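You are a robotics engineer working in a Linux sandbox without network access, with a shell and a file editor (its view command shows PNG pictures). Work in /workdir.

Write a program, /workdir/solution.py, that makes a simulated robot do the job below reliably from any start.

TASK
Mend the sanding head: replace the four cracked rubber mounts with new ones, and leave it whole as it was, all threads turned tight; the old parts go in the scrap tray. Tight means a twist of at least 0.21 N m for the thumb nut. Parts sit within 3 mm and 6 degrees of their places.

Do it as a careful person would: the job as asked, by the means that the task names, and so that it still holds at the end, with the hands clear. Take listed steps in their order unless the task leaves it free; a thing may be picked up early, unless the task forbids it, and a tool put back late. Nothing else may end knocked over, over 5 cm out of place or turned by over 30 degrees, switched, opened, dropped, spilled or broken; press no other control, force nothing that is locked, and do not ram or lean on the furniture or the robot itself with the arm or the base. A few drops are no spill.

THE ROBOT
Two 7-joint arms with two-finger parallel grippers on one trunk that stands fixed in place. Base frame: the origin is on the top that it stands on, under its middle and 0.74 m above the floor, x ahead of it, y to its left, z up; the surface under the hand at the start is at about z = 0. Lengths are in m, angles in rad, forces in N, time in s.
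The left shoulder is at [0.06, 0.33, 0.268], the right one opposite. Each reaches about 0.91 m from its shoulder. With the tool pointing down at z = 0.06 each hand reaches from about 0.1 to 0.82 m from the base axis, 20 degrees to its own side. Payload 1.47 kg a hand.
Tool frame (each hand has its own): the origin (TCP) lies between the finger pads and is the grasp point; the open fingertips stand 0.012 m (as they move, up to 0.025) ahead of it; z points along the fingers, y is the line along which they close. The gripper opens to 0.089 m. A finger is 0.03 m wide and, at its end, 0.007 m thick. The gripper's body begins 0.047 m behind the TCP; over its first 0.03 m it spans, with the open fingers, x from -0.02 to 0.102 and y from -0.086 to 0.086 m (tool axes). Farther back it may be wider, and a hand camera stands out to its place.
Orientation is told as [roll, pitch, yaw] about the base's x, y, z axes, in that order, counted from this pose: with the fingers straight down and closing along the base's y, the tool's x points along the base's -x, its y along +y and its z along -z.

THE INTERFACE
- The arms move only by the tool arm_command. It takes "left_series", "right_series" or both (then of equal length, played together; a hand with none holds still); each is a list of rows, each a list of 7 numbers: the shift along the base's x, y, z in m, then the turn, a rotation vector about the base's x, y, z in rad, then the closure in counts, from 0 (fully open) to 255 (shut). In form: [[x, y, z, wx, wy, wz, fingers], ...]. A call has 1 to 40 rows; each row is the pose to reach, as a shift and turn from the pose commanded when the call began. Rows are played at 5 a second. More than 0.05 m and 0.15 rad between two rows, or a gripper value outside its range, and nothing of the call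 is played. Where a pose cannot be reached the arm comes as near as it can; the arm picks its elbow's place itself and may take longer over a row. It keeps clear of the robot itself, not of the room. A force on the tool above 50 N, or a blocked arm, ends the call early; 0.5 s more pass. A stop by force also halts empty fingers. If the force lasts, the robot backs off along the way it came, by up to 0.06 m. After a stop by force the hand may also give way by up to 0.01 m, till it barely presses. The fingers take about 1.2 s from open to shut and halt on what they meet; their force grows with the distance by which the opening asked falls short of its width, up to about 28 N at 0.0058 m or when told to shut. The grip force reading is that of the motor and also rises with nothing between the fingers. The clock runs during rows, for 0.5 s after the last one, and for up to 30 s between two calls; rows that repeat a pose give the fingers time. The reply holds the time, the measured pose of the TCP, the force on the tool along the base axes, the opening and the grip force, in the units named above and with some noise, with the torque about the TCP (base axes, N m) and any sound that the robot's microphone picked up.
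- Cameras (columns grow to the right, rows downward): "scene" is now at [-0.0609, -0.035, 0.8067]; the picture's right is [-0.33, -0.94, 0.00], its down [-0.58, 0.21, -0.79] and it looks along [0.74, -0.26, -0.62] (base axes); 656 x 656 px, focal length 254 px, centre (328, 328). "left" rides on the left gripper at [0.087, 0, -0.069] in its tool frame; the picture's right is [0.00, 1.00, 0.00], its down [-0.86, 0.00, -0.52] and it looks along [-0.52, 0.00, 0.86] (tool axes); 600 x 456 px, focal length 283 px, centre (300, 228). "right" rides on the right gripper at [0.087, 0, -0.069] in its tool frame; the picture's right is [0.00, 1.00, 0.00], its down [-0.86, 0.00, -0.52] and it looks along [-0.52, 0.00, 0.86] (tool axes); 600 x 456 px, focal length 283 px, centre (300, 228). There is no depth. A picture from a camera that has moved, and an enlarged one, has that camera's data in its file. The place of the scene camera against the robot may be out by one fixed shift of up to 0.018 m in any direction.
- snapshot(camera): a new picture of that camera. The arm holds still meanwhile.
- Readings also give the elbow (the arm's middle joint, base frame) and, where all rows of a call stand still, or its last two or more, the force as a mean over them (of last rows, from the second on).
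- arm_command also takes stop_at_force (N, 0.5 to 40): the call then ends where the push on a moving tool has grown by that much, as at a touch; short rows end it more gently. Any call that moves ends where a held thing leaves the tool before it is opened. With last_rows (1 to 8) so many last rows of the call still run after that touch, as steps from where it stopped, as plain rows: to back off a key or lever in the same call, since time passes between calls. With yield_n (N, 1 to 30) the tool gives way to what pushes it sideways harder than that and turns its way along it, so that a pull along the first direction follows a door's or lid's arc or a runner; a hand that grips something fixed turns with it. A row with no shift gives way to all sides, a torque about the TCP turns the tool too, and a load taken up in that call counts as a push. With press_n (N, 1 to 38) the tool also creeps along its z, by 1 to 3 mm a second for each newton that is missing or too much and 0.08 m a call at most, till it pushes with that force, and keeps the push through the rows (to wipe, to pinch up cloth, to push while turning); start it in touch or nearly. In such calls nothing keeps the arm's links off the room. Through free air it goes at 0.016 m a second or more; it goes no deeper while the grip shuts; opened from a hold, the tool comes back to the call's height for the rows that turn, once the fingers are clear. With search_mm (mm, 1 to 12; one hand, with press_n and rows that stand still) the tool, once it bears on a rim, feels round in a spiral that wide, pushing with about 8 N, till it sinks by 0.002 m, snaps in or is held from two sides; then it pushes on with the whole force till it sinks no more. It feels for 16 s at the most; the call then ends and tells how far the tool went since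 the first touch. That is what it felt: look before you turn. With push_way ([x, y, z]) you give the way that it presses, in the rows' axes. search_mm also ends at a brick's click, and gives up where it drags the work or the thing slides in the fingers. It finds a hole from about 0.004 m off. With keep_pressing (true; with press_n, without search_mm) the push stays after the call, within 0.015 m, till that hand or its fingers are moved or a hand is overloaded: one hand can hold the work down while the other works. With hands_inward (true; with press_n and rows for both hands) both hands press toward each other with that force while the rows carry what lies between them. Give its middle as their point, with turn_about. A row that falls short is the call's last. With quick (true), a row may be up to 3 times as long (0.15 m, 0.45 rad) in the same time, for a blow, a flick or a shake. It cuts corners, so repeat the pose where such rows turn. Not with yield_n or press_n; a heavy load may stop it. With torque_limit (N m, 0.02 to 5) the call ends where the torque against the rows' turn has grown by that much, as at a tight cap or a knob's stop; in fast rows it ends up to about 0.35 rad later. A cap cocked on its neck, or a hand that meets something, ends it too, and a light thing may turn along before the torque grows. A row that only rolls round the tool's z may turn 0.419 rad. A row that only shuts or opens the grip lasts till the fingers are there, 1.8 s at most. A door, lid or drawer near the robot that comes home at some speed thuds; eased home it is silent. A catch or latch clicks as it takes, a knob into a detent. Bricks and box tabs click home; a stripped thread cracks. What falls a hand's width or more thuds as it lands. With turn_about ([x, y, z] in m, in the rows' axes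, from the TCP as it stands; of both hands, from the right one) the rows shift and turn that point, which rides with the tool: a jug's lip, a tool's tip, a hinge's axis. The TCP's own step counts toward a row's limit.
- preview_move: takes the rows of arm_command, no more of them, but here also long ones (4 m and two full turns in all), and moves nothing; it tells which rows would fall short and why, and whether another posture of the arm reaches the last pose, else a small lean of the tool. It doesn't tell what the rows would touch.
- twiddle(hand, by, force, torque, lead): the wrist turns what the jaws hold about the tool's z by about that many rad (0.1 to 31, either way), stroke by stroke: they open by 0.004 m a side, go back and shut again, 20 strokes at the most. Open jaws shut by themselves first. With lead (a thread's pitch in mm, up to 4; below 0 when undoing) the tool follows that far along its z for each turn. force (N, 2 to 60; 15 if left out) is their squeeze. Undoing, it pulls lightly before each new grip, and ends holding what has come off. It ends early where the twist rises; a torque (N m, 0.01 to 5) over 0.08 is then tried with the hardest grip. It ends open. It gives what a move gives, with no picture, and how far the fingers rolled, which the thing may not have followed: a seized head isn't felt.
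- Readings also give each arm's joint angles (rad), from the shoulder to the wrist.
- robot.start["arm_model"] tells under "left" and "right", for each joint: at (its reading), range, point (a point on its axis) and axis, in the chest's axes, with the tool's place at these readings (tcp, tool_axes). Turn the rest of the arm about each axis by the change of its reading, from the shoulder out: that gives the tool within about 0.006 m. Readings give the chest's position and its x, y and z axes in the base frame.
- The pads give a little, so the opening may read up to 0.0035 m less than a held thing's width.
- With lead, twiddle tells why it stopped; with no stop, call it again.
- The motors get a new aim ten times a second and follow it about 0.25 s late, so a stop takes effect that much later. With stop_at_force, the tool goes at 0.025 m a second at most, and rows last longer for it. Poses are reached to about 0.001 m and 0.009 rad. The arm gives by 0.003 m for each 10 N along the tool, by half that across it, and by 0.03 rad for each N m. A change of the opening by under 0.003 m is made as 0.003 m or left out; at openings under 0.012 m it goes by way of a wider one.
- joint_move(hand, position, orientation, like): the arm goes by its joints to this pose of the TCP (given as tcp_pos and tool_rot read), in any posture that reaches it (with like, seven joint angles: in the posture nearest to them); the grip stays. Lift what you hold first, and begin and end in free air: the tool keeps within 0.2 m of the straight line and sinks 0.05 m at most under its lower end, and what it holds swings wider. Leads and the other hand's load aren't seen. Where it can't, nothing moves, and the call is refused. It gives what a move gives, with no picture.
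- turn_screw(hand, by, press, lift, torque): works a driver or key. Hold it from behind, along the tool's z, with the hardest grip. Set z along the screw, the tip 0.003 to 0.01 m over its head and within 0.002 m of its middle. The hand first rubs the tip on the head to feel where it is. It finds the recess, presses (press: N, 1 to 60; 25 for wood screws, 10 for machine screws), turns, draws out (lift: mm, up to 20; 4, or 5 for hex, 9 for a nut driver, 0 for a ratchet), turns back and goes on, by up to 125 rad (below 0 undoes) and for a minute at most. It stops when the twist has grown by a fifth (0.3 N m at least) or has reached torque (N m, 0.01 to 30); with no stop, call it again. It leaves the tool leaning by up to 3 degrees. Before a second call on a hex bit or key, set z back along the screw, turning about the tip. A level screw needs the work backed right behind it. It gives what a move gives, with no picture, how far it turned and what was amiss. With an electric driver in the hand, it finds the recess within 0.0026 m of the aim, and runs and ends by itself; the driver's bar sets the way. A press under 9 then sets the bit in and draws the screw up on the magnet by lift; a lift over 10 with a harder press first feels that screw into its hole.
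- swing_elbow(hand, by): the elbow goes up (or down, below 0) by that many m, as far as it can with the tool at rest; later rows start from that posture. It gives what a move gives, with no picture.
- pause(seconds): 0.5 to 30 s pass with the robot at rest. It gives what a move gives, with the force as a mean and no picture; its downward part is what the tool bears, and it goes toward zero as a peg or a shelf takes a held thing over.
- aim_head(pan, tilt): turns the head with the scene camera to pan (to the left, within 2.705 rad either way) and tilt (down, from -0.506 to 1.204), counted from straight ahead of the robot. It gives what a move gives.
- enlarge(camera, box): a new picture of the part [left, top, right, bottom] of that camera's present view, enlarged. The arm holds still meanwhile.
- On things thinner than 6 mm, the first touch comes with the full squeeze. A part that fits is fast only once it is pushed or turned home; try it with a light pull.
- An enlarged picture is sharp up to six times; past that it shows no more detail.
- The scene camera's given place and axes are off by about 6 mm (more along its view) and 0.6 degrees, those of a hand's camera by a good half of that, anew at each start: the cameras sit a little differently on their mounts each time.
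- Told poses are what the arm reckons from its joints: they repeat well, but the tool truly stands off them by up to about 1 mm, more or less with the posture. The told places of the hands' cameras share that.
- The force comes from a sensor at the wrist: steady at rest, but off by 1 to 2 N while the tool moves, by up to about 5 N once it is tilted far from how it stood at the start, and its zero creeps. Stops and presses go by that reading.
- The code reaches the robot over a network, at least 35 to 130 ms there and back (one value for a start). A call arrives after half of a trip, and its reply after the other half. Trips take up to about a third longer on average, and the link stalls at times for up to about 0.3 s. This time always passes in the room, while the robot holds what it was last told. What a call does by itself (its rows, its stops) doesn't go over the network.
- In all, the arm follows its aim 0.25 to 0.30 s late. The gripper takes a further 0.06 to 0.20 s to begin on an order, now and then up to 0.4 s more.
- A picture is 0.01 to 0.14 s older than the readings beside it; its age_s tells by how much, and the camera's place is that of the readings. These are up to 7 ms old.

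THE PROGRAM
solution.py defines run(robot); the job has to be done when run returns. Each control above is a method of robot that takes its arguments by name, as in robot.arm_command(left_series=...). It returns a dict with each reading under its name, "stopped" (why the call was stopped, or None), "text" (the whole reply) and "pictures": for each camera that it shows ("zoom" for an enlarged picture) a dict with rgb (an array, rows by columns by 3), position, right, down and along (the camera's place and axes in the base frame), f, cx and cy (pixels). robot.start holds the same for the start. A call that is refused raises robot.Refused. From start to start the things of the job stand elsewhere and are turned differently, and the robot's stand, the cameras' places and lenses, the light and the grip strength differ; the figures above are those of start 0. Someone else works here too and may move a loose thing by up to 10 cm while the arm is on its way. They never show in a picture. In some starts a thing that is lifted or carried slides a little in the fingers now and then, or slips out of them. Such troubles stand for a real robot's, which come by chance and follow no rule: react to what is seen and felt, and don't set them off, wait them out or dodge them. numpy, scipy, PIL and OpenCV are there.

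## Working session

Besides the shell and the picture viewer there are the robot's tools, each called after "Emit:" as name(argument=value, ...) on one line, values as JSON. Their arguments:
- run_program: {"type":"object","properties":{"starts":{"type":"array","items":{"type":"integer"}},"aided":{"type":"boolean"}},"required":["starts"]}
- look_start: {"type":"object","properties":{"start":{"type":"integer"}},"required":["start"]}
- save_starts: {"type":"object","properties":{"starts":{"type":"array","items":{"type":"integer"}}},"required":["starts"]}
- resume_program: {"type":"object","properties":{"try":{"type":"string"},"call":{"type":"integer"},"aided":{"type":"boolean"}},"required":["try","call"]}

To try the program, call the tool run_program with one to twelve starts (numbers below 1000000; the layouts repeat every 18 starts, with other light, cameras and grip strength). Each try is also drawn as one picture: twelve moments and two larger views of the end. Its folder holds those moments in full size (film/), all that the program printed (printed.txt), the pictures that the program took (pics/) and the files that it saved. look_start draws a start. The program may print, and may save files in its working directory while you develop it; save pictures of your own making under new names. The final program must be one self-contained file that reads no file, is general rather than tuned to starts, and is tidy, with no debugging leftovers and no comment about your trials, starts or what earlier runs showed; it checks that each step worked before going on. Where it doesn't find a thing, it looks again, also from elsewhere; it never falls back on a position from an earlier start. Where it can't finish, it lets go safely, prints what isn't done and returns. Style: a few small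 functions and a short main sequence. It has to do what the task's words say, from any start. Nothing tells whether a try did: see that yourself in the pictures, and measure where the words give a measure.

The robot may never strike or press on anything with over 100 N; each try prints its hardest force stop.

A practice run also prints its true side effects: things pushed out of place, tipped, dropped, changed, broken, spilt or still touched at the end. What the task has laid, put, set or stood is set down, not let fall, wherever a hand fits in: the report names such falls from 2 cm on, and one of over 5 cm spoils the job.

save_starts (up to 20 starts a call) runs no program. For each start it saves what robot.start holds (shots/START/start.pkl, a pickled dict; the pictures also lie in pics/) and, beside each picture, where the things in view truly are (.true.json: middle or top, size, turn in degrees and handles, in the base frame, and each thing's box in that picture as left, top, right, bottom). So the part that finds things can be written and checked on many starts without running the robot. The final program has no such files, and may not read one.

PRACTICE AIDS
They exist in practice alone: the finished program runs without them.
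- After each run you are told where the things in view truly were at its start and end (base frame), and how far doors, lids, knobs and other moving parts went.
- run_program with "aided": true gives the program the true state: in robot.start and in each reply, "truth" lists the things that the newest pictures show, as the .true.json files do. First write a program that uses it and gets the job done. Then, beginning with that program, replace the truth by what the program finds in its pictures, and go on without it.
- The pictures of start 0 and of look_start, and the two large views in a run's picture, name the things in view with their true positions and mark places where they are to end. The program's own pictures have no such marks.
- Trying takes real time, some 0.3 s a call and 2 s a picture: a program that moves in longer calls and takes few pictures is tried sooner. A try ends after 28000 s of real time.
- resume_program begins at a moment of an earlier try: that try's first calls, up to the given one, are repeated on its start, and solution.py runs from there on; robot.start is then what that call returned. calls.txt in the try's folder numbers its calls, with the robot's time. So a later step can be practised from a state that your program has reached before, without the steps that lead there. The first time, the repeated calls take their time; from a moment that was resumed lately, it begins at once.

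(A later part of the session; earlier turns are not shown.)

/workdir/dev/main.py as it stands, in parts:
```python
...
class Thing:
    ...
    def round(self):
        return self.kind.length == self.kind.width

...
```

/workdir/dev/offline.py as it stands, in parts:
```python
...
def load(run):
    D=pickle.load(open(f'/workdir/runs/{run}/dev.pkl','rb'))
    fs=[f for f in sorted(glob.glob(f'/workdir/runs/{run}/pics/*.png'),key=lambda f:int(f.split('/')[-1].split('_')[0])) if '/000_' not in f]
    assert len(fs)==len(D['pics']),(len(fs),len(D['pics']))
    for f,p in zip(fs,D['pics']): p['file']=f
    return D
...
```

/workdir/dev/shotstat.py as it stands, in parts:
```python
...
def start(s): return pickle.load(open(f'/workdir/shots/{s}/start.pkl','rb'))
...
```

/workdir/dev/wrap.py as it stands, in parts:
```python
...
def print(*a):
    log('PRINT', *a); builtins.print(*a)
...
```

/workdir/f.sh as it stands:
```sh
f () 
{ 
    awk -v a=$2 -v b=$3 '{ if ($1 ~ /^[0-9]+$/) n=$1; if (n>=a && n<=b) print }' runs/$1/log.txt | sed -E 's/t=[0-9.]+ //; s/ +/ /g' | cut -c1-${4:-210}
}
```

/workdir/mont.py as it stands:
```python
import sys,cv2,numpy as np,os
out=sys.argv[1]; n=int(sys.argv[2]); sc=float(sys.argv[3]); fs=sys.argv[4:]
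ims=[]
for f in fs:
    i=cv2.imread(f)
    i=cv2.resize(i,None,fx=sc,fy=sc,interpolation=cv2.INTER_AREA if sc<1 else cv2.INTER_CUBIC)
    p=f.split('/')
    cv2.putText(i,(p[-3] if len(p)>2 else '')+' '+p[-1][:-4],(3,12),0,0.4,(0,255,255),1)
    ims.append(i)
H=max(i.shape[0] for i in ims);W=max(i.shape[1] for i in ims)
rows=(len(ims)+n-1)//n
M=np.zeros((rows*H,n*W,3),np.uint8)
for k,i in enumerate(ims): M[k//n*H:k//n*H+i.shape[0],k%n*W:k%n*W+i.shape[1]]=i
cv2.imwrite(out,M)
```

```bash
cd /workdir; python3 - <<'P'
import pickle,glob,numpy as np
np.set_printoptions(precision=2,suppress=True,linewidth=200)
rows=[]
for s in range(100,200):
    d=pickle.load(open(f'shots/{s}/start.pkl','rb'))
    if s%18 in (0,4,5,8,11,13,16,17): continue
    p=np.array(d['left_tcp_pos']); e=np.array(d['left_elbow']); q=np.array(d['left_joint angles'])
    sh=np.array([.06,.33,0]); b=np.arctan2(*(p-sh)[1::-1])
    r=e-sh; lean=-(-np.sin(b)*r[0]+np.cos(b)*r[1])
    rows.append((s%18,s,p,e,q,lean,np.array(d['left_tool_rot'])))
for r in sorted(rows,key=lambda r:r[:2]): print(r[0],r[1],r[2],r[3],r[4],'%.2f'%r[5],r[6])
P
```

```text
1 109 [0.39 0.46 0.38] [0.07 0.2  0.54] [-1.36 -0.57  0.68  1.97  0.35  1.63  2.4 ] 0.12 [0. 0. 0.]
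1 127 [0.15 0.61 0.37] [0.13 0.19 0.52] [-1.9  -0.69  0.41  2.18  0.26  1.61  1.58] 0.11 [0. 0. 0.]
1 145 [0.3  0.35 0.39] [-0.05  0.17  0.5 ] [-0.84 -0.86  0.39  2.18  0.29  1.78  2.62] 0.14 [0. 0. 0.]
1 163 [0.15 0.61 0.37] [0.09 0.2  0.53] [-1.68 -0.65  0.29  2.19  0.17  1.58  1.69] 0.07 [-0.  0.  0.]
1 181 [0.35 0.41 0.33] [-0.02  0.2   0.52] [-0.87 -0.7   0.42  2.28  0.27  1.51  2.59] 0.11 [0. 0. 0.]
1 199 [0.29 0.36 0.43] [-0.04  0.17  0.5 ] [-0.94 -0.85  0.37  2.06  0.29  1.88  2.54] 0.15 [ 0.  0. -0.]
2 110 [0.29 0.36 0.43] [-0.04  0.16  0.5 ] [-0.95 -0.86  0.36  2.07  0.29  1.89  2.53] 0.15 [0. 0. 0.]
2 128 [0.15 0.61 0.37] [0.22 0.21 0.49] [-2.34 -0.87  0.63  2.15  0.47  1.74  1.32] 0.19 [0. 0. 0.]
2 146 [0.15 0.61 0.37] [0.15 0.2  0.52] [-2.02 -0.73  0.48  2.17  0.32  1.64  1.51] 0.13 [0. 0. 0.]
2 164 [0.28 0.37 0.34] [-0.02  0.11  0.45] [-1.11 -1.06  0.45  2.37  0.4   1.78  2.35] 0.20 [-0.  0.  0.]
2 182 [0.27 0.28 0.43] [-0.05  0.13  0.46] [-0.95 -1.02  0.45  2.06  0.42  2.01  2.63] 0.22 [ 0. -0. -0.]
3 111 [0.28 0.37 0.33] [-0.09  0.17  0.48] [-0.74 -0.96  0.3   2.43  0.25  1.66  2.6 ] 0.12 [0. 0. 0.]
3 129 [0.29 0.36 0.37] [-0.07  0.18  0.49] [-0.76 -0.89  0.33  2.26  0.26  1.74  2.63] 0.13 [0. 0. 0.]
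3 147 [0.15 0.61 0.37] [0.14 0.19 0.52] [-1.96 -0.71  0.45  2.18  0.29  1.62  1.55] 0.12 [0. 0. 0.]
3 165 [0.3  0.35 0.43] [-0.03  0.17  0.5 ] [-0.95 -0.84  0.41  2.04  0.32  1.88  2.58] 0.16 [-0. -0.  0.]
3 183 [0.37 0.5  0.33] [0.06 0.22 0.54] [-1.27 -0.53  0.6   2.15  0.29  1.45  2.37] 0.10 [ 0. -0.  0.]
6 114 [0.15 0.61 0.37] [0.1  0.2  0.53] [-1.72 -0.66  0.3   2.19  0.18  1.59  1.67] 0.08 [ 0. -0.  0.]
6 132 [0.28 0.37 0.43] [-0.04  0.16  0.49] [-0.95 -0.87  0.35  2.08  0.28  1.89  2.52] 0.15 [ 0. -0.  0.]
6 150 [0.3  0.35 0.38] [-0.05  0.16  0.49] [-0.9  -0.89  0.42  2.2   0.33  1.78  2.59] 0.16 [0. 0. 0.]
6 168 [0.15 0.61 0.35] [0.09 0.19 0.53] [-1.66 -0.66  0.28  2.25  0.17  1.53  1.7 ] 0.07 [-0. -0. -0.]
6 186 [0.15 0.61 0.34] [0.12 0.19 0.52] [-1.82 -0.69  0.38  2.26  0.24  1.54  1.61] 0.10 [0. 0. 0.]
7 115 [0.31 0.35 0.39] [0.07 0.59 0.41] [ 1.5  -1.22 -0.56  2.1  -0.62  2.11 -2.2 ] -0.26 [0. 0. 0.]
7 133 [0.27 0.38 0.38] [-0.03  0.13  0.47] [-1.07 -1.    0.39  2.25  0.34  1.84  2.38] 0.18 [-0.  0.  0.]
7 151 [0.15 0.61 0.37] [0.09 0.2  0.53] [-1.71 -0.65  0.3   2.19  0.18  1.59  1.68] 0.07 [-0.  0.  0.]
7 169 [0.15 0.61 0.37] [0.13 0.19 0.52] [-1.9  -0.7   0.42  2.18  0.26  1.61  1.58] 0.11 [-0.  0.  0.]
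7 187 [0.15 0.61 0.37] [0.16 0.2  0.51] [-2.08 -0.75  0.51  2.17  0.34  1.65  1.48] 0.14 [0. 0. 0.]
9 117 [0.15 0.61 0.37] [0.11 0.2  0.53] [-1.77 -0.67  0.34  2.18  0.21  1.59  1.65] 0.09 [0. 0. 0.]
9 135 [0.34 0.41 0.32] [-0.02  0.19  0.51] [-0.9  -0.75  0.43  2.35  0.29  1.5   2.54] 0.12 [0. 0. 0.]
9 153 [0.15 0.61 0.37] [0.13 0.19 0.52] [-1.93 -0.7   0.43  2.18  0.28  1.62  1.56] 0.11 [0. 0. 0.]
9 171 [0.15 0.61 0.37] [0.14 0.19 0.52] [-1.97 -0.72  0.45  2.18  0.29  1.63  1.54] 0.12 [-0. -0.  0.]
9 189 [0.37 0.39 0.4 ] [0.02 0.54 0.48] [ 1.22 -0.92 -0.72  1.97 -0.58  1.9  -2.62] -0.21 [-0.  0.  0.]
10 100 [0.25 0.39 0.36] [-0.03  0.12  0.45] [-1.08 -1.06  0.36  2.37  0.32  1.8   2.31] 0.18 [0. 0. 0.]
10 118 [0.15 0.61 0.34] [0.11 0.19 0.52] [-1.79 -0.69  0.36  2.27  0.23  1.52  1.63] 0.09 [ 0.  0. -0.]
10 136 [0.3  0.35 0.43] [-0.04  0.17  0.5 ] [-0.92 -0.83  0.4   2.05  0.3   1.87  2.59] 0.15 [0. 0. 0.]
10 154 [0.4  0.48 0.35] [0.06 0.23 0.55] [-1.22 -0.46  0.61  2.04  0.26  1.49  2.46] 0.09 [0. 0. 0.]
10 172 [0.34 0.5  0.34] [0.07 0.18 0.52] [-1.46 -0.66  0.63  2.15  0.37  1.55  2.2 ] 0.13 [ 0. -0.  0.]
10 190 [0.15 0.61 0.37] [0.09 0.2  0.53] [-1.71 -0.65  0.3   2.19  0.18  1.59  1.68] 0.07 [0. 0. 0.]
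12 102 [0.15 0.61 0.37] [0.12 0.19 0.53] [-1.83 -0.68  0.37  2.18  0.23  1.6   1.62] 0.10 [ 0.  0. -0.]
12 120 [0.38 0.46 0.33] [0.03 0.22 0.54] [-1.06 -0.53  0.53  2.16  0.26  1.46  2.51] 0.09 [ 0.  0. -0.]
12 138 [0.29 0.36 0.39] [-0.05  0.17  0.49] [-0.85 -0.89  0.37  2.2   0.29  1.78  2.59] 0.15 [0. 0. 0.]
12 156 [0.28 0.37 0.36] [-0.08  0.19  0.49] [-0.72 -0.91  0.29  2.32  0.23  1.71  2.64] 0.12 [0. 0. 0.]
12 174 [0.15 0.61 0.37] [0.16 0.2  0.52] [-2.05 -0.74  0.5   2.17  0.33  1.64  1.5 ] 0.14 [-0.  0.  0.]
12 192 [0.3  0.35 0.43] [-0.03  0.17  0.5 ] [-0.93 -0.84  0.4   2.05  0.3   1.88  2.57] 0.15 [0. 0. 0.]
14 104 [0.15 0.61 0.33] [0.08 0.19 0.53] [-1.64 -0.67  0.27  2.29  0.17  1.5   1.7 ] 0.07 [ 0.  0. -0.]
14 122 [0.15 0.61 0.35] [0.09 0.19 0.53] [-1.68 -0.66  0.29  2.24  0.18  1.54  1.69] 0.07 [0. 0. 0.]
14 140 [0.15 0.61 0.37] [0.12 0.19 0.53] [-1.85 -0.68  0.38  2.18  0.24  1.6   1.61] 0.10 [ 0. -0.  0.]
14 158 [0.15 0.61 0.37] [0.16 0.2  0.51] [-2.06 -0.74  0.5   2.17  0.34  1.65  1.49] 0.14 [-0.  0. -0.]
14 176 [0.15 0.61 0.37] [0.12 0.19 0.53] [-1.83 -0.68  0.38  2.18  0.23  1.6   1.62] 0.10 [0. 0. 0.]
14 194 [0.15 0.61 0.37] [0.11 0.19 0.53] [-1.8  -0.67  0.36  2.18  0.22  1.6   1.63] 0.09 [0. 0. 0.]
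15 105 [0.15 0.61 0.36] [0.09 0.19 0.53] [-1.68 -0.66  0.29  2.22  0.17  1.56  1.69] 0.07 [0. 0. 0.]
15 123 [0.42 0.48 0.35] [0.07 0.25 0.55] [-1.26 -0.4   0.69  1.99  0.25  1.47  2.5 ] 0.08 [0. 0. 0.]
15 141 [0.28 0.37 0.38] [-0.04  0.14  0.48] [-0.97 -0.96  0.37  2.25  0.31  1.81  2.47] 0.16 [0. 0. 0.]
15 159 [0.15 0.61 0.37] [0.09 0.2  0.53] [-1.68 -0.65  0.28  2.19  0.17  1.58  1.69] 0.07 [0. 0. 0.]
15 177 [0.33 0.49 0.32] [0.04 0.18 0.53] [-1.26 -0.67  0.53  2.27  0.32  1.47  2.28] 0.12 [ 0.  0. -0.]
15 195 [0.15 0.61 0.37] [0.13 0.19 0.52] [-1.9  -0.7   0.41  2.18  0.26  1.61  1.58] 0.11 [ 0. -0.  0.]
```

```bash
cd /workdir; ls runs/048_start2005 runs/048_start2005/film; python3 - <<'P'
import pickle,numpy as np
d=pickle.load(open('shots/115/start.pkl','rb'))
import pprint; pprint.pprint(d['arm_model']['left'],width=200)
print(d['chest position'], d['head pan, tilt'] if 'head pan, tilt' in d else d.keys())
P
cat shots/115/pics/000_scene.true.json | python3 -c "
import json,sys
j=json.load(sys.stdin)
j=j if isinstance(j,list) else j.get('things',j)
for t in j: print(t.get('name'),t.get('centre') or t.get('top'),t.get('size'),t.get('yaw'))
"
```

```text
runs/048_start2005:
calls.txt
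dev.pkl
film
film.png
log.txt
pics
printed.txt
solution.py

runs/048_start2005/film:
00_0s.png
01_0s.png
02_6s.png
03_6s.png
04_6s.png
05_12s.png
06_12s.png
07_21s.png
08_21s.png
09_21s.png
10_22s.png
11_22s.png
{'at': [1.50517, -1.21807, -0.56461, 2.09754, -0.62483, 2.10836, -2.204],
 'axis': [[0.0, 0.0, -1.0], [0.9979, 0.0655, 0.0], [0.0615, -0.9364, -0.3454], [0.8309, 0.2398, -0.5021], [-0.5089, 0.6922, -0.5117], [0.8055, 0.5926, 0.0006], [-0.0002, -0.0008, 1.0]],
 'point': [[0.06, 0.33, 0.0], [0.06, 0.33, 0.0], [0.042, 0.6044, 0.1012], [0.071, 0.5909, 0.1429], [0.2628, 0.4066, 0.3722], [0.2628, 0.4066, 0.3722], [0.3078, 0.3454, 0.2751]],
 'range': [[-3.05433, 3.05433], [-2.02458, 2.05949], [-3.05433, 3.05433], [-0.05236, 3.15905], [-3.05433, 3.05433], [-1.65806, 3.10669], [-3.05433, 3.05433]],
 'slides': [False, False, False, False, False, False, False],
 'tcp': [0.3078, 0.3456, 0.1253],
 'tool_axes': [[-1.0, -0.0011, -0.0002], [-0.0011, 1.0, 0.0008], [0.0002, 0.0008, -1.0]]}
[-0.0, -0.0001, 0.268] [0.764, 0.663]
new rubber mount [0.492, 0.23, 0.028] [0.016, 0.016, 0.036] 48.0
new rubber mount [0.458, 0.26, 0.028] [0.016, 0.016, 0.036] 48.0
new rubber mount [0.425, 0.29, 0.028] [0.016, 0.016, 0.036] 48.0
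new rubber mount [0.391, 0.32, 0.028] [0.016, 0.016, 0.036] 48.0
pad plate [0.484, 0.435, 0.109] [0.17, 0.058, 0.01] 45.0
sanding pad [0.484, 0.435, 0.124] [0.174, 0.058, 0.034] 45.0
cracked rubber mount [0.453, 0.378, 0.092] [0.016, 0.016, 0.036] 45.0
cracked rubber mount [0.428, 0.404, 0.092] [0.016, 0.016, 0.036] 45.0
scrap tray [0.554, 0.579, 0.004] [0.104, 0.134] -98.0
spares block [0.428, 0.261, 0.008] [0.08, 0.176, 0.016] 48.0
```

Emit:
look_start(start=2005)

```text
time: 0.0
left_tcp_pos: [0.3646, 0.3904, 0.4009]
left_tool_rot: [0.0, 0.0, 0.002]
left_ft_force: [0.0, 0.0, 0.0]
left_ft_torque: [0.0, 0.0, 0.0]
left_width: 0.0889
left_grip_force: 0.0
left_joint angles: [1.246, -0.967, -0.71, 1.97, -0.611, 1.932, -2.59]
left_elbow: [0.0231, 0.548, 0.467]
right_tcp_pos: [0.3194, 0.0304, 0.412]
right_tool_rot: [0.002, 0.0, 0.0]
right_ft_force: [0.0, 0.0, 0.0]
right_ft_torque: [0.0, 0.0, 0.0]
right_width: 0.0889
right_grip_force: 0.0
right_joint angles: [0.857, -0.079, 0.084, 1.599, 0.007, 1.621, -2.201]
right_elbow: [0.076, -0.3052, 0.564]
chest position: [-0.0001, -0.0001, 0.268]
chest axes: [[1.0, 0.0002, 0.0], [-0.0002, 1.0, 0.0], [0.0, 0.0, 1.0]]
head pan, tilt: [0.822, 0.764]
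pictures: runs/049_start2005/pics/000_scene.png, runs/049_start2005/pics/000_right.png, runs/049_start2005/pics/000_left.png
```

View /workdir/runs/049_start2005/pics/000_scene.png

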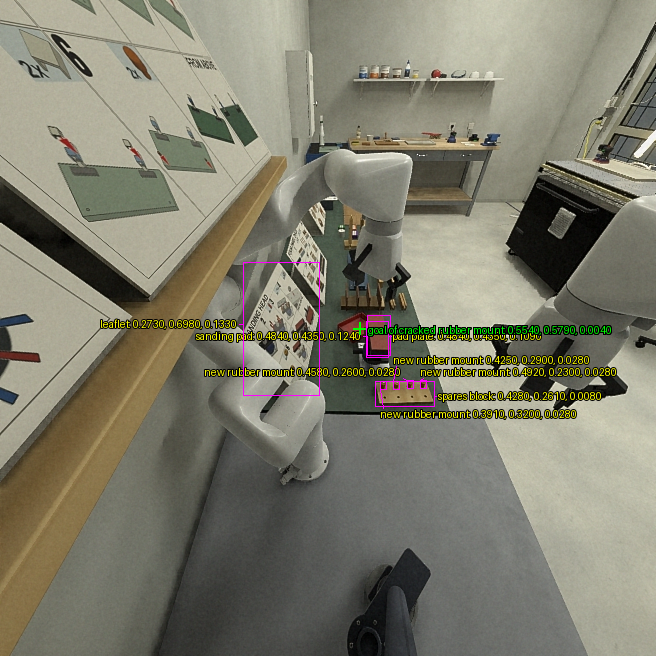

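View /workdir/runs/048_start2005/film/00_0s.png

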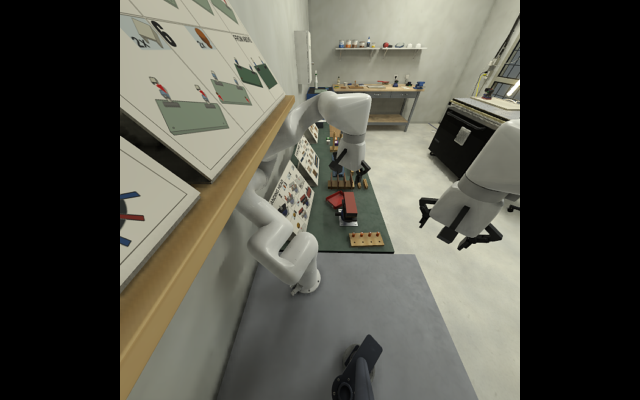

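```bash
cd /workdir; python3 mont.py /tmp/m.png 5 0.5 shots/{109,110,111,114,115,117,100,102,104,105}/pics/000_scene.png; python3 - <<'P'
import json,numpy as np
for s in (109,110,111,114,115,117,100,102,104,105):
    j=json.load(open(f'shots/{s}/pics/000_scene.true.json'))
    j=j if isinstance(j,list) else j.get('things',j)
    p=[t for t in j if t['name']=='sanding pad']
    c=json.load(open(f'shots/{s}/pics/000_scene.json'))
    if not p: print(s,'none'); continue
    p=p[0]; a=np.radians(p['yaw']); v=lambda x,y:-np.sin(a)*x+np.cos(a)*y
    print(s%18,s,p['centre'],p['yaw'],'v head %.3f shoulder %.3f'%(v(*p['centre'][:2]),v(.06,.33)), 'bearing',np.degrees(np.arctan2(p['centre'][1]-.33,p['centre'][0]-.06)).round())
P
```

```text
1 109 [0.484, 0.435, 0.124] 45.0 v head -0.035 shoulder 0.191 bearing 14.0
2 110 [0.484, 0.435, 0.124] 45.0 v head -0.035 shoulder 0.191 bearing 14.0
3 111 [0.484, 0.435, 0.124] 45.0 v head -0.035 shoulder 0.191 bearing 14.0
6 114 [0.484, 0.435, 0.124] 45.0 v head -0.035 shoulder 0.191 bearing 14.0
7 115 [0.484, 0.435, 0.124] 45.0 v head -0.035 shoulder 0.191 bearing 14.0
9 117 [0.484, 0.435, 0.124] 45.0 v head -0.035 shoulder 0.191 bearing 14.0
10 100 [0.484, 0.435, 0.124] 45.0 v head -0.035 shoulder 0.191 bearing 14.0
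12 102 [0.484, 0.435, 0.124] 45.0 v head -0.035 shoulder 0.191 bearing 14.0
14 104 [0.484, 0.435, 0.124] 45.0 v head -0.035 shoulder 0.191 bearing 14.0
15 105 [0.484, 0.435, 0.124] 45.0 v head -0.035 shoulder 0.191 bearing 14.0
```

View /tmp/m.png

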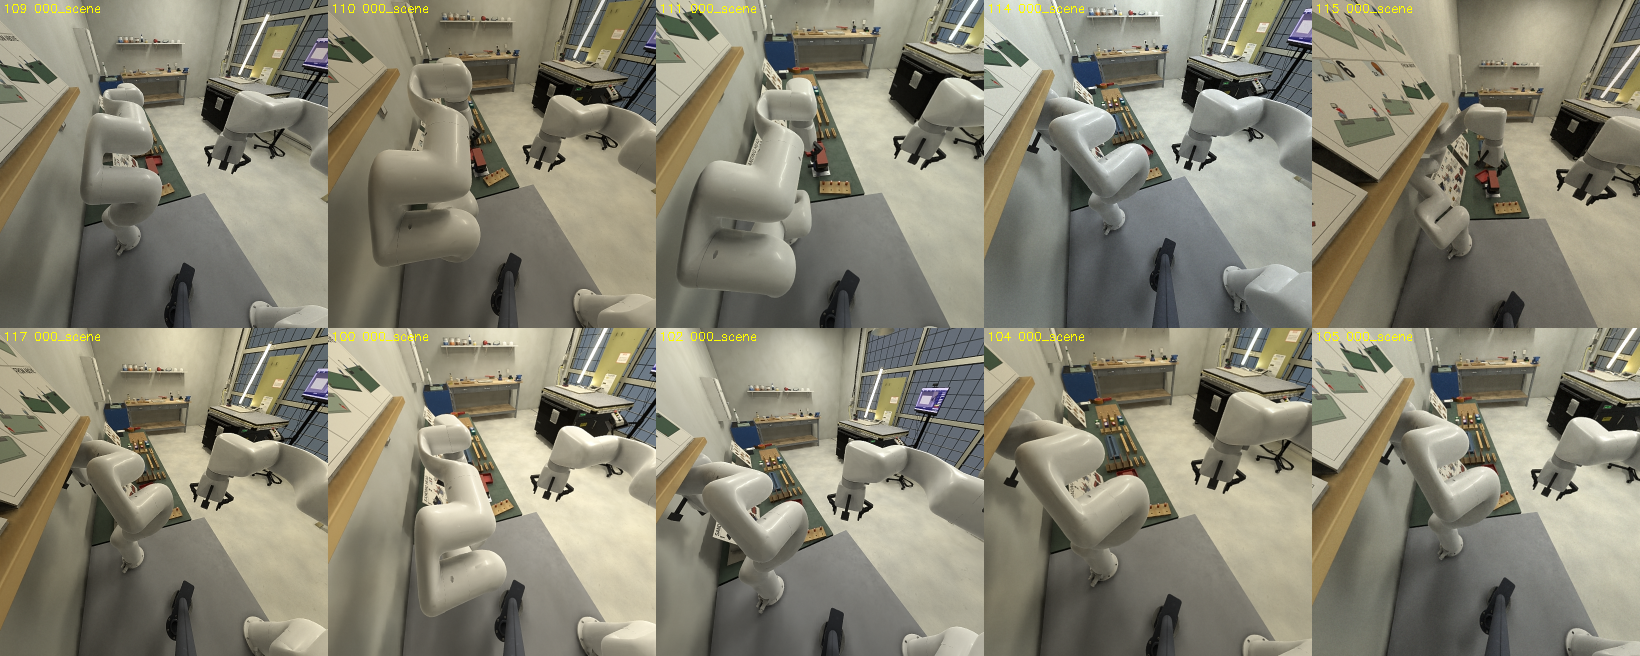

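```bash
cd /workdir; python3 - <<'P'
import json,numpy as np,glob
for s in range(100,200):
    if s%18 in (0,4,5,8,11,13,16,17): continue
    c=json.load(open(f'shots/{s}/pics/000_scene.json'))
    if s<125: print(s,c.get('position'),c.get('f'))
P
python3 - <<'P'
from PIL import Image
ims=[Image.open(f'/workdir/shots/{s}/pics/000_scene.png').convert('RGB') for s in (115,109)]
W=Image.new('RGB',(1312,656))
for i,m in enumerate(ims): W.paste(m,(656*i,0))
W.save('/tmp/m.png')
P
```

```text
100 [-0.0759, 0.0452, 0.7902] 272.7
102 [-0.0606, 0.035, 0.8071] 260.1
104 [-0.075, 0.0436, 0.7901] 316.1
105 [-0.085, 0.0562, 0.7878] 289.5
109 [-0.0709, 0.0464, 0.7979] 260.1
110 [-0.0748, 0.0444, 0.7909] 266.9
111 [-0.0821, 0.0542, 0.7894] 315.2
114 [-0.0752, 0.0404, 0.7881] 258.9
115 [-0.0841, 0.0728, 0.8066] 249.9
117 [-0.0726, 0.0475, 0.7962] 249.4
118 [-0.0744, 0.0618, 0.8076] 264.2
120 [-0.063, 0.041, 0.807] 264.6
122 [-0.0809, 0.0525, 0.7894] 267.5
123 [-0.0749, 0.0441, 0.7907] 291.6
```

View /tmp/m.png

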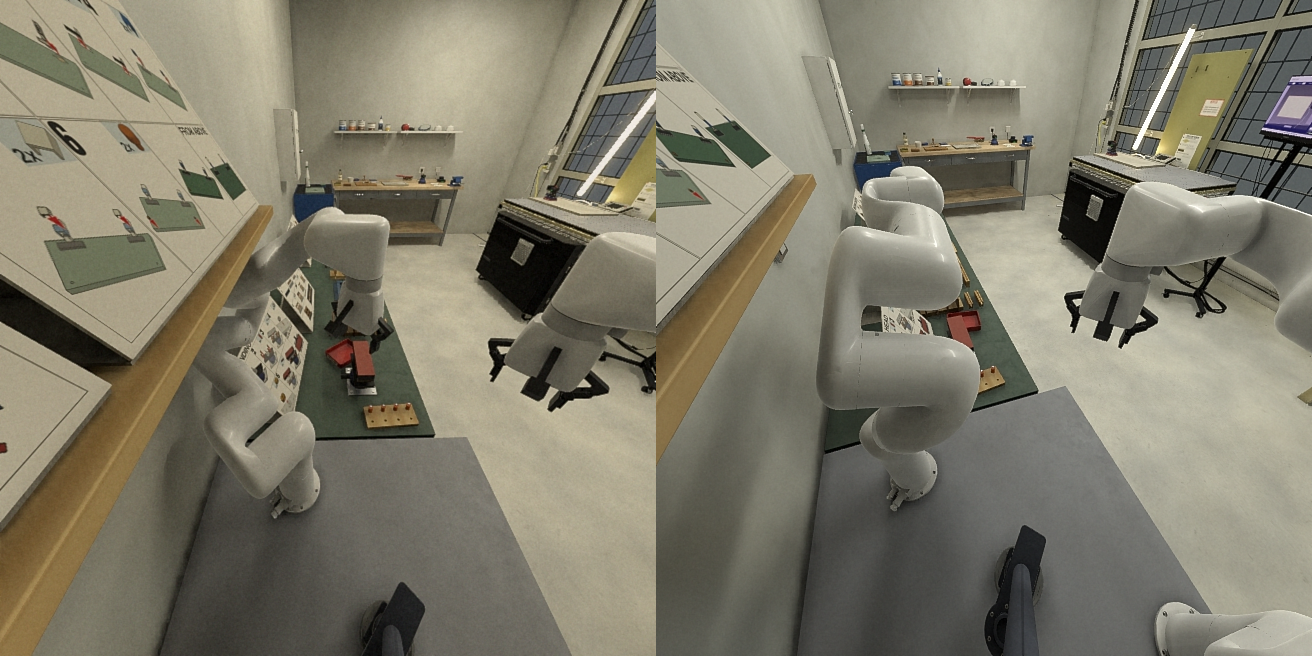

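```bash
cd /workdir; python3 - <<'P'
import json,numpy as np
np.set_printoptions(precision=3,suppress=True)
a=np.radians(45); R=np.array([[np.cos(a),np.sin(a),0],[-np.sin(a),np.cos(a),0],[0,0,1]])
def ray(s,px):
    c=json.load(open(f'shots/{s}/pics/000_scene.json')); f=c['f']
    k=[k for k in c]; 
    d=np.array(c['along'])+np.array(c['right'])*(px[0]-c['cx'])/f+np.array(c['down'])*(px[1]-c['cy'])/f
    return R@np.array(c['position']),R@d
for s,px in ((115,(160,655)),(115,(215,470)),(109,(797-656,640)),(109,(824-656,455))):
    o,d=ray(s,px); print('wall',o+d*(-o[2]/d[2]))
# shelf corner
(o1,d1),(o2,d2)=ray(115,(272,207)),ray(109,(815-656,176))
t=np.linalg.lstsq(np.c_[d1,-d2],o2-o1,rcond=None)[0]; print('corner',o1+t[0]*d1,o2+t[1]*d2)
for v in (0.26,0.3,0.34,0.38):
    print(v,[o+d*(v-o[1])/d[1] for o,d in ((o1,d1),(o2,d2),ray(115,(271,218)),ray(109,(783-656,255)))])
P
```

```text
wall [-0.009  0.44   0.   ]
wall [0.332 0.447 0.   ]
wall [0.053 0.446 0.   ]
wall [0.419 0.441 0.   ]
corner [0.705 0.243 0.654] [0.705 0.242 0.656]
0.26 [array([0.799, 0.26 , 0.634]), array([0.787, 0.26 , 0.639]), array([0.761, 0.26 , 0.613]), array([0.412, 0.26 , 0.615])]
0.3 [array([1.015, 0.3  , 0.588]), array([0.969, 0.3  , 0.604]), array([0.968, 0.3  , 0.561]), array([0.509, 0.3  , 0.574])]
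0.34 [array([1.231, 0.34 , 0.541]), array([1.151, 0.34 , 0.568]), array([1.174, 0.34 , 0.509]), array([0.605, 0.34 , 0.533])]
0.38 [array([1.448, 0.38 , 0.495]), array([1.332, 0.38 , 0.532]), array([1.38 , 0.38 , 0.457]), array([0.702, 0.38 , 0.492])]
```

```bash
cd /workdir; grep -l "joint_m" runs/*/log.txt | tr '\n' ' '; echo; for r in runs/0{3,4}*/log.txt; do grep -B2 "joint_m" $r | grep -v "      T" | sed -E 's/t=[0-9.]+ //; s/F=\[[^]]*\] //; s/w=[0-9.]+ //; s/ +/ /g' | cut -c1-190 | head -6 | sed "s|^|${r:5:13} |"; done | head -70
```

```text
runs/012_start6/log.txt runs/013_start0/log.txt runs/013_start1/log.txt runs/013_start11/log.txt runs/013_start15/log.txt runs/013_start17/log.txt runs/013_start2/log.txt runs/013_start3/log.txt runs/013_start5/log.txt runs/013_start6/log.txt runs/013_start7/log.txt runs/013_start8/log.txt runs/013_start9/log.txt runs/017_start19/log.txt runs/017_start20/log.txt runs/017_start21/log.txt runs/017_start24/log.txt runs/017_start25/log.txt runs/017_start26/log.txt runs/017_start28/log.txt runs/017_start33/log.txt runs/017_start35/log.txt runs/018_start18/log.txt runs/018_start20/log.txt runs/018_start22/log.txt runs/018_start23/log.txt runs/018_start27/log.txt runs/018_start29/log.txt runs/018_start30/log.txt runs/018_start32/log.txt runs/018_start36/log.txt runs/018_start37/log.txt runs/020_start21/log.txt runs/020_start30/log.txt runs/020_start33/log.txt runs/020_start38/log.txt runs/020_start43/log.txt runs/020_start51/log.txt runs/021_start21/log.txt runs/021_start30/log.txt runs/021_start33/log.txt runs/021_start38/log.txt runs/021_start43/log.txt runs/023_start1/log.txt runs/023_start15/log.txt runs/025_start55/log.txt runs/025_start56/log.txt runs/025_start57/log.txt runs/025_start60/log.txt runs/036_start56/log.txt runs/036_start57/log.txt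 runs/036_start61/log.txt runs/036_start63/log.txt runs/036_start64/log.txt runs/036_start66/log.txt runs/036_start68/log.txt runs/036_start69/log.txt runs/037_start1/log.txt runs/037_start6/log.txt runs/038_start1/log.txt runs/038_start6/log.txt runs/039_start2/log.txt runs/039_start3/log.txt runs/039_start7/log.txt runs/039_start9/log.txt runs/040_start12/log.txt runs/040_start15/log.txt runs/040_start2/log.txt runs/040_start3/log.txt runs/040_start7/log.txt runs/040_start9/log.txt runs/046_start1/log.txt runs/046_start2/log.txt runs/047_start1/log.txt runs/047_start14/log.txt runs/047_start15/log.txt runs/048_start2000/log.txt runs/048_start2001/log.txt runs/048_start2004/log.txt runs/048_start2005/log.txt runs/048_start2007/log.txt runs/048_start2008/log.txt runs/048_start2010/log.txt 
036_start56/l set_down nut
036_start56/l  100 arm_com p=[0.484 0.4344 0.2305] r=[ 0.002 0. -0.279] q=[-0.37 -0.11 0.12 2.15 0.01 1.09 2.61] 
036_start56/l  101 joint_m p=[0.4837 0.4342 0.2297] r=[-0.002 0. -0.279] q=[-1.67 -0.46 1.27 2.13 0.47 1.2 2.24] 
036_start57/l set_down nut
036_start57/l  101 arm_com p=[0.4842 0.4344 0.2304] r=[-0.005 -0.005 -0.265] q=[-0.35 -0.11 0.1 2.15 0.02 1.09 2.62] 
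036_start57/l  102 joint_m p=[0.4845 0.4349 0.2295] r=[ 0. 0.004 -0.267] q=[-1.68 -0.46 1.28 2.13 0.48 1.2 2.25] 
036_start57/l --
036_start57/l pick plate
036_start57/l  426 arm_com p=[0.7529 0.4195 0.1993] r=[ 0.002 0. -0.804] q=[-3.05 -1.29 1.57 0.42 1.46 1.83 2. ] ['left hand out of reach, approached as far as the arm can: row 1 (row 1: joint 1 at its en
036_start61/l set_down nut
036_start61/l  100 arm_com p=[0.4837 0.4349 0.2301] r=[ 0.001 0. -0.277] q=[-0.36 -0.11 0.11 2.15 0.01 1.09 2.61] 
036_start61/l  101 joint_m p=[0.4836 0.4353 0.2302] r=[-0.002 0. -0.279] q=[-1.67 -0.46 1.27 2.13 0.47 1.2 2.24] 
036_start61/l --
036_start61/l  486 arm_com p=[0.4839 0.4353 0.1902] r=[ 0. 0.002 -2.729] q=[-0.19 -0.07 -0.05 2.23 -0. 0.98 0.17] 
036_start61/l  487 arm_com p=[0.4844 0.4353 0.2301] r=[ 0. 0.002 -2.729] q=[-0.19 -0.11 -0.05 2.15 -0.01 1.09 0.17] 
036_start63/l set_down nut
036_start63/l  99 arm_com p=[0.485 0.435 0.2298] r=[-0.001 0. -0.292] q=[-0.31 -0.1 0.07 2.15 0.01 1.1 2.6 ] 
036_start63/l  100 joint_m p=[0.484 0.4352 0.2299] r=[ 0. 0. -0.293] q=[-1.68 -0.46 1.27 2.13 0.47 1.2 2.23] 
036_start63/l --
036_start63/l  583 arm_com p=[0.4837 0.4349 0.19 ] r=[ 0.002 -0.002 -2.616] q=[-0.19 -0.06 -0.06 2.23 -0. 0.98 0.28] 
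036_start63/l  584 arm_com p=[0.4845 0.4353 0.2298] r=[ 0.002 -0.002 -2.616] q=[-0.18 -0.1 -0.06 2.15 -0. 1.09 0.28] 
036_start64/l set_down nut
036_start64/l  102 arm_com p=[0.4837 0.4344 0.2307] r=[ 0. -0.002 -0.264] q=[-0.32 -0.11 0.08 2.15 0.01 1.09 2.63] 
036_start64/l  103 joint_m p=[0.4832 0.4343 0.2299] r=[ 0.002 0.004 -0.264] q=[-1.67 -0.46 1.27 2.13 0.47 1.2 2.26] 
036_start64/l --
036_start64/l  485 arm_com p=[0.4841 0.4348 0.1897] r=[ 0. -0.002 -2.32 ] q=[-0.17 -0.06 -0.07 2.23 -0. 0.98 0.58] 
036_start64/l  486 arm_com p=[0.4839 0.435 0.2301] r=[ 0. 0. -2.32] q=[-0.17 -0.11 -0.07 2.15 -0.01 1.09 0.58] 
036_start66/l set_down nut
036_start66/l  98 arm_com p=[0.4837 0.4352 0.2297] r=[ 0.002 0.003 -0.281] q=[-0.41 -0.11 0.16 2.15 0.02 1.1 2.61] 
036_start66/l  99 joint_m p=[0.4844 0.4354 0.2295] r=[ 0. 0.005 -0.281] q=[-1.68 -0.46 1.28 2.13 0.47 1.2 2.24] 
036_start66/l --
036_start66/l  500 arm_com p=[0.4837 0.4348 0.1902] r=[ 0. 0.004 -2.279] q=[-0.16 -0.07 -0.08 2.23 -0.01 0.97 0.63] 
036_start66/l  501 arm_com p=[0.4844 0.4347 0.2302] r=[ 0. -0.002 -2.28 ] q=[-0.16 -0.11 -0.08 2.15 -0.01 1.1 0.63] 
036_start68/l set_down nut
036_start68/l  105 arm_com p=[0.4844 0.4352 0.2305] r=[-0.004 0. -0.276] q=[-0.34 -0.1 0.09 2.15 0.01 1.1 2.61] 
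036_start68/l  106 joint_m p=[0.4839 0.4357 0.2298] r=[ 0.005 0. -0.276] q=[-1.67 -0.46 1.27 2.13 0.48 1.19 2.24] 
036_start68/l --
036_start68/l  491 arm_com p=[0.4842 0.4357 0.1902] r=[ 0. 0. -2.379] q=[-0.17 -0.06 -0.07 2.22 -0. 0.98 0.52] 
036_start68/l  492 arm_com p=[0.4845 0.4356 0.2303] r=[ 0. 0.002 -2.379] q=[-0.17 -0.11 -0.07 2.15 -0.01 1.09 0.52] 
036_start69/l set_down nut
036_start69/l  101 arm_com p=[0.4837 0.4351 0.2303] r=[ 0.002 -0.002 -0.277] q=[-0.42 -0.11 0.17 2.15 0.02 1.09 2.6 ] 
036_start69/l  102 joint_m p=[0.4838 0.4352 0.2298] r=[-0.002 -0.002 -0.278] q=[-1.67 -0.46 1.27 2.13 0.48 1.2 2.24] 
036_start69/l --
036_start69/l  481 arm_com p=[0.4838 0.4349 0.1902] r=[ 0.001 -0.001 -2.325] q=[-0.18 -0.06 -0.06 2.23 -0. 0.98 0.58] 
036_start69/l  482 arm_com p=[0.484 0.4352 0.2296] r=[ 0. -0.003 -2.325] q=[-0.18 -0.1 -0.06 2.15 -0. 1.1 0.58] 
037_start1/lo set_down nut
037_start1/lo  99 arm_com p=[0.4842 0.435 0.2296] r=[ 0.002 0.002 -0.272] q=[-0.36 -0.11 0.11 2.15 0.01 1.09 2.62] 
037_start1/lo  100 joint_m p=[0.4837 0.4353 0.2297] r=[ 0. 0.003 -0.272] q=[-1.68 -0.46 1.27 2.13 0.47 1.2 2.25] 
037_start6/lo set_down nut
037_start6/lo  98 arm_com p=[0.4839 0.4354 0.2315] r=[ 0.002 0. -0.272] q=[-0.36 -0.11 0.11 2.15 0.01 1.1 2.62] 
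037_start6/lo  99 joint_m p=[0.4833 0.4357 0.2297] r=[ 0. 0.002 -0.274] q=[-1.67 -0.46 1.27 2.13 0.47 1.2 2.25] 
038_start1/lo set_down nut
038_start1/lo  99 arm_com p=[0.4845 0.435 0.2297] r=[ 0.002 -0.004 -0.27 ] q=[-0.3 -0.11 0.06 2.16 0.01 1.09 2.62] 
038_start1/lo  100 joint_m p=[0.485 0.4354 0.2297] r=[ 0. -0.004 -0.271] q=[-1.68 -0.46 1.27 2.13 0.48 1.19 2.25] 
038_start6/lo set_down nut
038_start6/lo  98 arm_com p=[0.4832 0.4353 0.2305] r=[ 0.005 0. -0.265] q=[-0.36 -0.11 0.11 2.16 0.01 1.09 2.62] 
038_start6/lo  99 joint_m p=[0.483 0.4353 0.2297] r=[ 0.001 0. -0.267] q=[-1.67 -0.46 1.26 2.14 0.48 1.2 2.25] 
039_start2/lo set_down nut
039_start2/lo  100 arm_com p=[0.4842 0.4354 0.2305] r=[ 0.002 0.003 -0.274] q=[-0.35 -0.1 0.11 2.15 0.01 1.1 2.62] 
039_start2/lo  101 joint_m p=[0.4839 0.4353 0.2303] r=[ 0.005 0. -0.276] q=[-1.67 -0.47 1.26 2.13 0.48 1.2 2.24] 
039_start3/lo set_down nut
039_start3/lo  101 arm_com p=[0.4837 0.435 0.2296] r=[ 0.002 0. -0.277] q=[-0.26 -0.11 0.01 2.15 0. 1.09 2.62] 
039_start3/lo  102 joint_m p=[0.484 0.435 0.2299] r=[ 0.002 -0.005 -0.281] q=[-1.66 -0.46 1.26 2.14 0.48 1.19 2.24] 
039_start7/lo set_down nut
039_start7/lo  100 arm_com p=[0.4839 0.4357 0.2308] r=[ 0.001 0.002 -0.279] q=[-0.41 -0.11 0.16 2.15 0.02 1.1 2.6 ] 
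039_start7/lo  101 joint_m p=[0.4837 0.4361 0.2298] r=[ 0. 0.003 -0.279] q=[-1.68 -0.46 1.28 2.13 0.47 1.2 2.24] 
039_start7/lo --
039_start7/lo  614 arm_com p=[0.4836 0.4358 0.1904] r=[ 0.002 -0.002 -1.505] q=[-0.18 -0.07 -0.06 2.23 -0. 0.98 1.4 ] 
039_start7/lo  615 arm_com p=[0.4838 0.4359 0.2301] r=[ 0.002 -0.002 -1.505] q=[-0.18 -0.11 -0.06 2.15 -0. 1.09 1.4 ] 
039_start9/lo  101 arm_com p=[0.4837 0.4356 0.2304] r=[ 0.004 0. -0.276] q=[-0.33 -0.11 0.09 2.15 0.01 1.09 2.62] 
```

```bash
cd /workdir; grep -c "leant" runs/0{3,4}*/log.txt | grep -v ":0"; source f.sh; n=$(grep -n "SEARCH" runs/048_start2000/log.txt | head -1 | cut -d: -f1); tail -n +$n runs/048_start2000/log.txt | grep -v "      T" | sed -E 's/t=[0-9.]+ //; s/F=\[[^]]*\] //; s/w=[0-9.]+ //; s/ +/ /g' | cut -c1-230 | head -50
```

```text
runs/048_start2000/log.txt:3
runs/048_start2005/log.txt:3
SEARCH plate
 371 arm_com p=[0.6754 0.4211 0.2294] r=[-0.009 -0.007 -2.358] q=[-2.56 -1.2 1.47 1.2 1.24 1.8 0.11] 
 372 arm_com p=[0.6754 0.4213 0.2294] r=[-0.009 -0.007 -2.358] q=[-2.56 -1.2 1.47 1.2 1.24 1.8 0.11] 
 373 arm_com p=[0.6754 0.4213 0.2294] r=[-0.009 -0.007 -2.358] q=[-2.56 -1.2 1.47 1.2 1.24 1.8 0.11] 
 374 pause p=[0.6754 0.4213 0.2294] r=[-0.009 -0.007 -2.358] q=[-2.56 -1.2 1.47 1.2 1.24 1.8 0.11] 
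 375 enlarge
 376 arm_com p=[0.7591 0.3944 0.1908] r=[ 0. -0.008 -0.847] q=[-3.04 -1.29 1.63 0.39 1.42 1.8 2. ] ['left hand out of reach, approached as far as the arm can: row 12 (row 12: joint 1 at its end (1 is at the shoulder); short by 0.0
 377 pause p=[0.7591 0.3946 0.1908] r=[ 0. -0.008 -0.847] q=[-3.04 -1.29 1.63 0.39 1.42 1.8 2. ] 
 378 enlarge
spot plate score 0.86 share 0.85 err [-0. -0.8] yaw 0.0 tilt 0 moved 8.1
FOUND plate [0.732 0.4382 0.01 ] err [-0. -0.8] yaw 0.0 tilt 0
 379 arm_com p=[0.7578 0.3948 0.1898] r=[ 0.003 0. -0.848] q=[-3. -1.29 1.62 0.44 1.41 1.8 1.98] 
 380 arm_com p=[0.7578 0.3946 0.1899] r=[ 0.002 0.002 -0.848] q=[-3.01 -1.29 1.62 0.42 1.41 1.8 1.99] 
 381 arm_com p=[0.7569 0.3941 0.1997] r=[ 0.007 0. -0.847] q=[-3.05 -1.28 1.63 0.36 1.41 1.82 2.02] ['left hand out of reach, approached as far as the arm can: row 1 (row 1: joint 1 at its end (1 is at the shoulder); short by 0.01
 382 joint_m p=[0.7571 0.3941 0.1995] r=[ 0.007 0.003 -0.845] q=[-0.1 1.05 0.03 0.52 -0.03 1.57 2.21] 
 383 joint_m p=[0.7571 0.3943 0.1998] r=[ 0.007 0.002 -0.845] q=[-0.1 1.05 0.03 0.52 -0.03 1.57 2.21] 
 384 arm_com p=[0.6096 0.3299 0.2294] r=[ 0.002 0.002 -0.846] q=[ 0.09 0.27 -0.1 1.7 0.03 1.18 2.28] 
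 385 joint_m p=[0.6094 0.3304 0.2294] r=[ 0.002 0.004 -0.846] q=[-2.13 -0.69 1.79 1.66 0.68 1.36 1.85] 
 386 arm_com p=[0.7033 0.4097 0.1901] r=[-0.007 -0.007 -2.372] q=[-2.76 -0.86 2.25 1.16 0.64 1.41 0.34] 
 387 arm_com p=[0.704 0.4106 0.1254] r=[-0.005 -0.007 -2.368] q=[-2.74 -0.9 2.29 1.27 0.66 1.26 0.32] {'stop_at_force': 4} 
 388 arm_com p=[0.7032 0.4099 0.0606] r=[-0.003 0. -2.369] q=[-2.75 -0.97 2.35 1.34 0.7 1.12 0.29] {'stop_at_force': 4} 
 389 arm_com p=[0.7038 0.4098 0.0346] r=[ 0.002 0. -2.374] q=[-2.76 -1.01 2.37 1.34 0.74 1.08 0.27] {'stop_at_force': 4} ["stopped in row 11 (left hand): the force on the tool changed by as much as was asked; the commanded pose no
 390 arm_com p=[0.704 0.4098 0.0346] r=[ 0.002 0. -2.375] q=[-2.75 -1.01 2.36 1.34 0.74 1.08 0.27] {'stop_at_force': 4} ["stopped in row 3 (left hand): the force on the tool changed by as much as was asked; the commanded pose now 
 391 arm_com p=[0.7031 0.41 0.1901] r=[ 0.002 0. -2.374] q=[-2.75 -0.84 2.26 1.18 0.62 1.38 0.34] 
 392 swing_e p=[0.7034 0.4098 0.1903] r=[ 0.002 0. -2.375] q=[-2.66 -0.97 1.99 1.16 0.86 1.49 0.25] {'by': -0.03} 
 393 arm_com p=[0.7584 0.3991 0.1889] r=[ 0.001 -0.002 -1.063] q=[-3.06 -1.23 2.01 0.4 1.04 1.72 1.8 ] ['left hand out of reach, approached as far as the arm can: row 11 (row 11: joint 1 at its end (1 is at the shoulder); short by
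 394 pause p=[0.7584 0.3993 0.1892] r=[ 0.001 -0.002 -1.063] q=[-3.06 -1.23 2.01 0.4 1.04 1.72 1.8 ] 
 395 enlarge
spot plate score 0.91 share 0.82 err [-0.3 -0.4] yaw -0.1 tilt 0 moved 0.8
pick plate
 396 arm_com p=[0.7573 0.3991 0.1988] r=[ 0.007 -0.004 -1.063] q=[-3.05 -1.21 2.03 0.42 1.02 1.72 1.8 ] ['left hand out of reach, approached as far as the arm can: row 1 (row 1: joint 1 at its end (1 is at the shoulder); short by 
 397 joint_m p=[0.7569 0.3994 0.1985] r=[ 0.01 -0.004 -1.066] q=[-0.12 1.02 0.07 0.59 -0.06 1.53 2. ] 
 398 joint_m p=[0.7569 0.3993 0.1985] r=[ 0.011 -0.003 -1.065] q=[-0.03 1.03 -0.24 0.57 0.2 1.54 1.92] 
 399 arm_com p=[0.61 0.3298 0.2305] r=[ 0.004 -0.005 -1.065] q=[ 0.25 0.27 -0.28 1.7 0.09 1.17 2.02] 
 400 joint_m p=[0.5761 0.363 0.3663] r=[-0.098 -0.431 -0.649] q=[-0.46 -0.05 0.23 1.8 0.43 1.22 2.12] ['the left forearm leant on something, up to 34 N', 'stopped (left hand): the arm was blocked (forearm on something outside); th
 401 joint_m p=[0.574 0.3582 0.3674] r=[-0.091 -0.426 -0.66 ] q=[-0.44 -0.06 0.22 1.8 0.43 1.22 2.13] ['the left forearm leant on something, up to 49 N', 'stopped (left hand): the arm was blocked (forearm on something outside); th
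RAISE Unfinished the elbow cannot be kept clear of the wall in spot
PRINT Stopped: the elbow cannot be kept clear of the wall. Not done: put together, check and withdraw
 402 arm_com p=[0.5737 0.3591 0.3681] r=[ 0.005 -0.006 -0.658] q=[-0.33 0.14 0.3 1.48 -0.04 1.52 2.46] ['the left forearm leant on something, up to 7 N']
 403 snapshot
END calls 403 real 913
```

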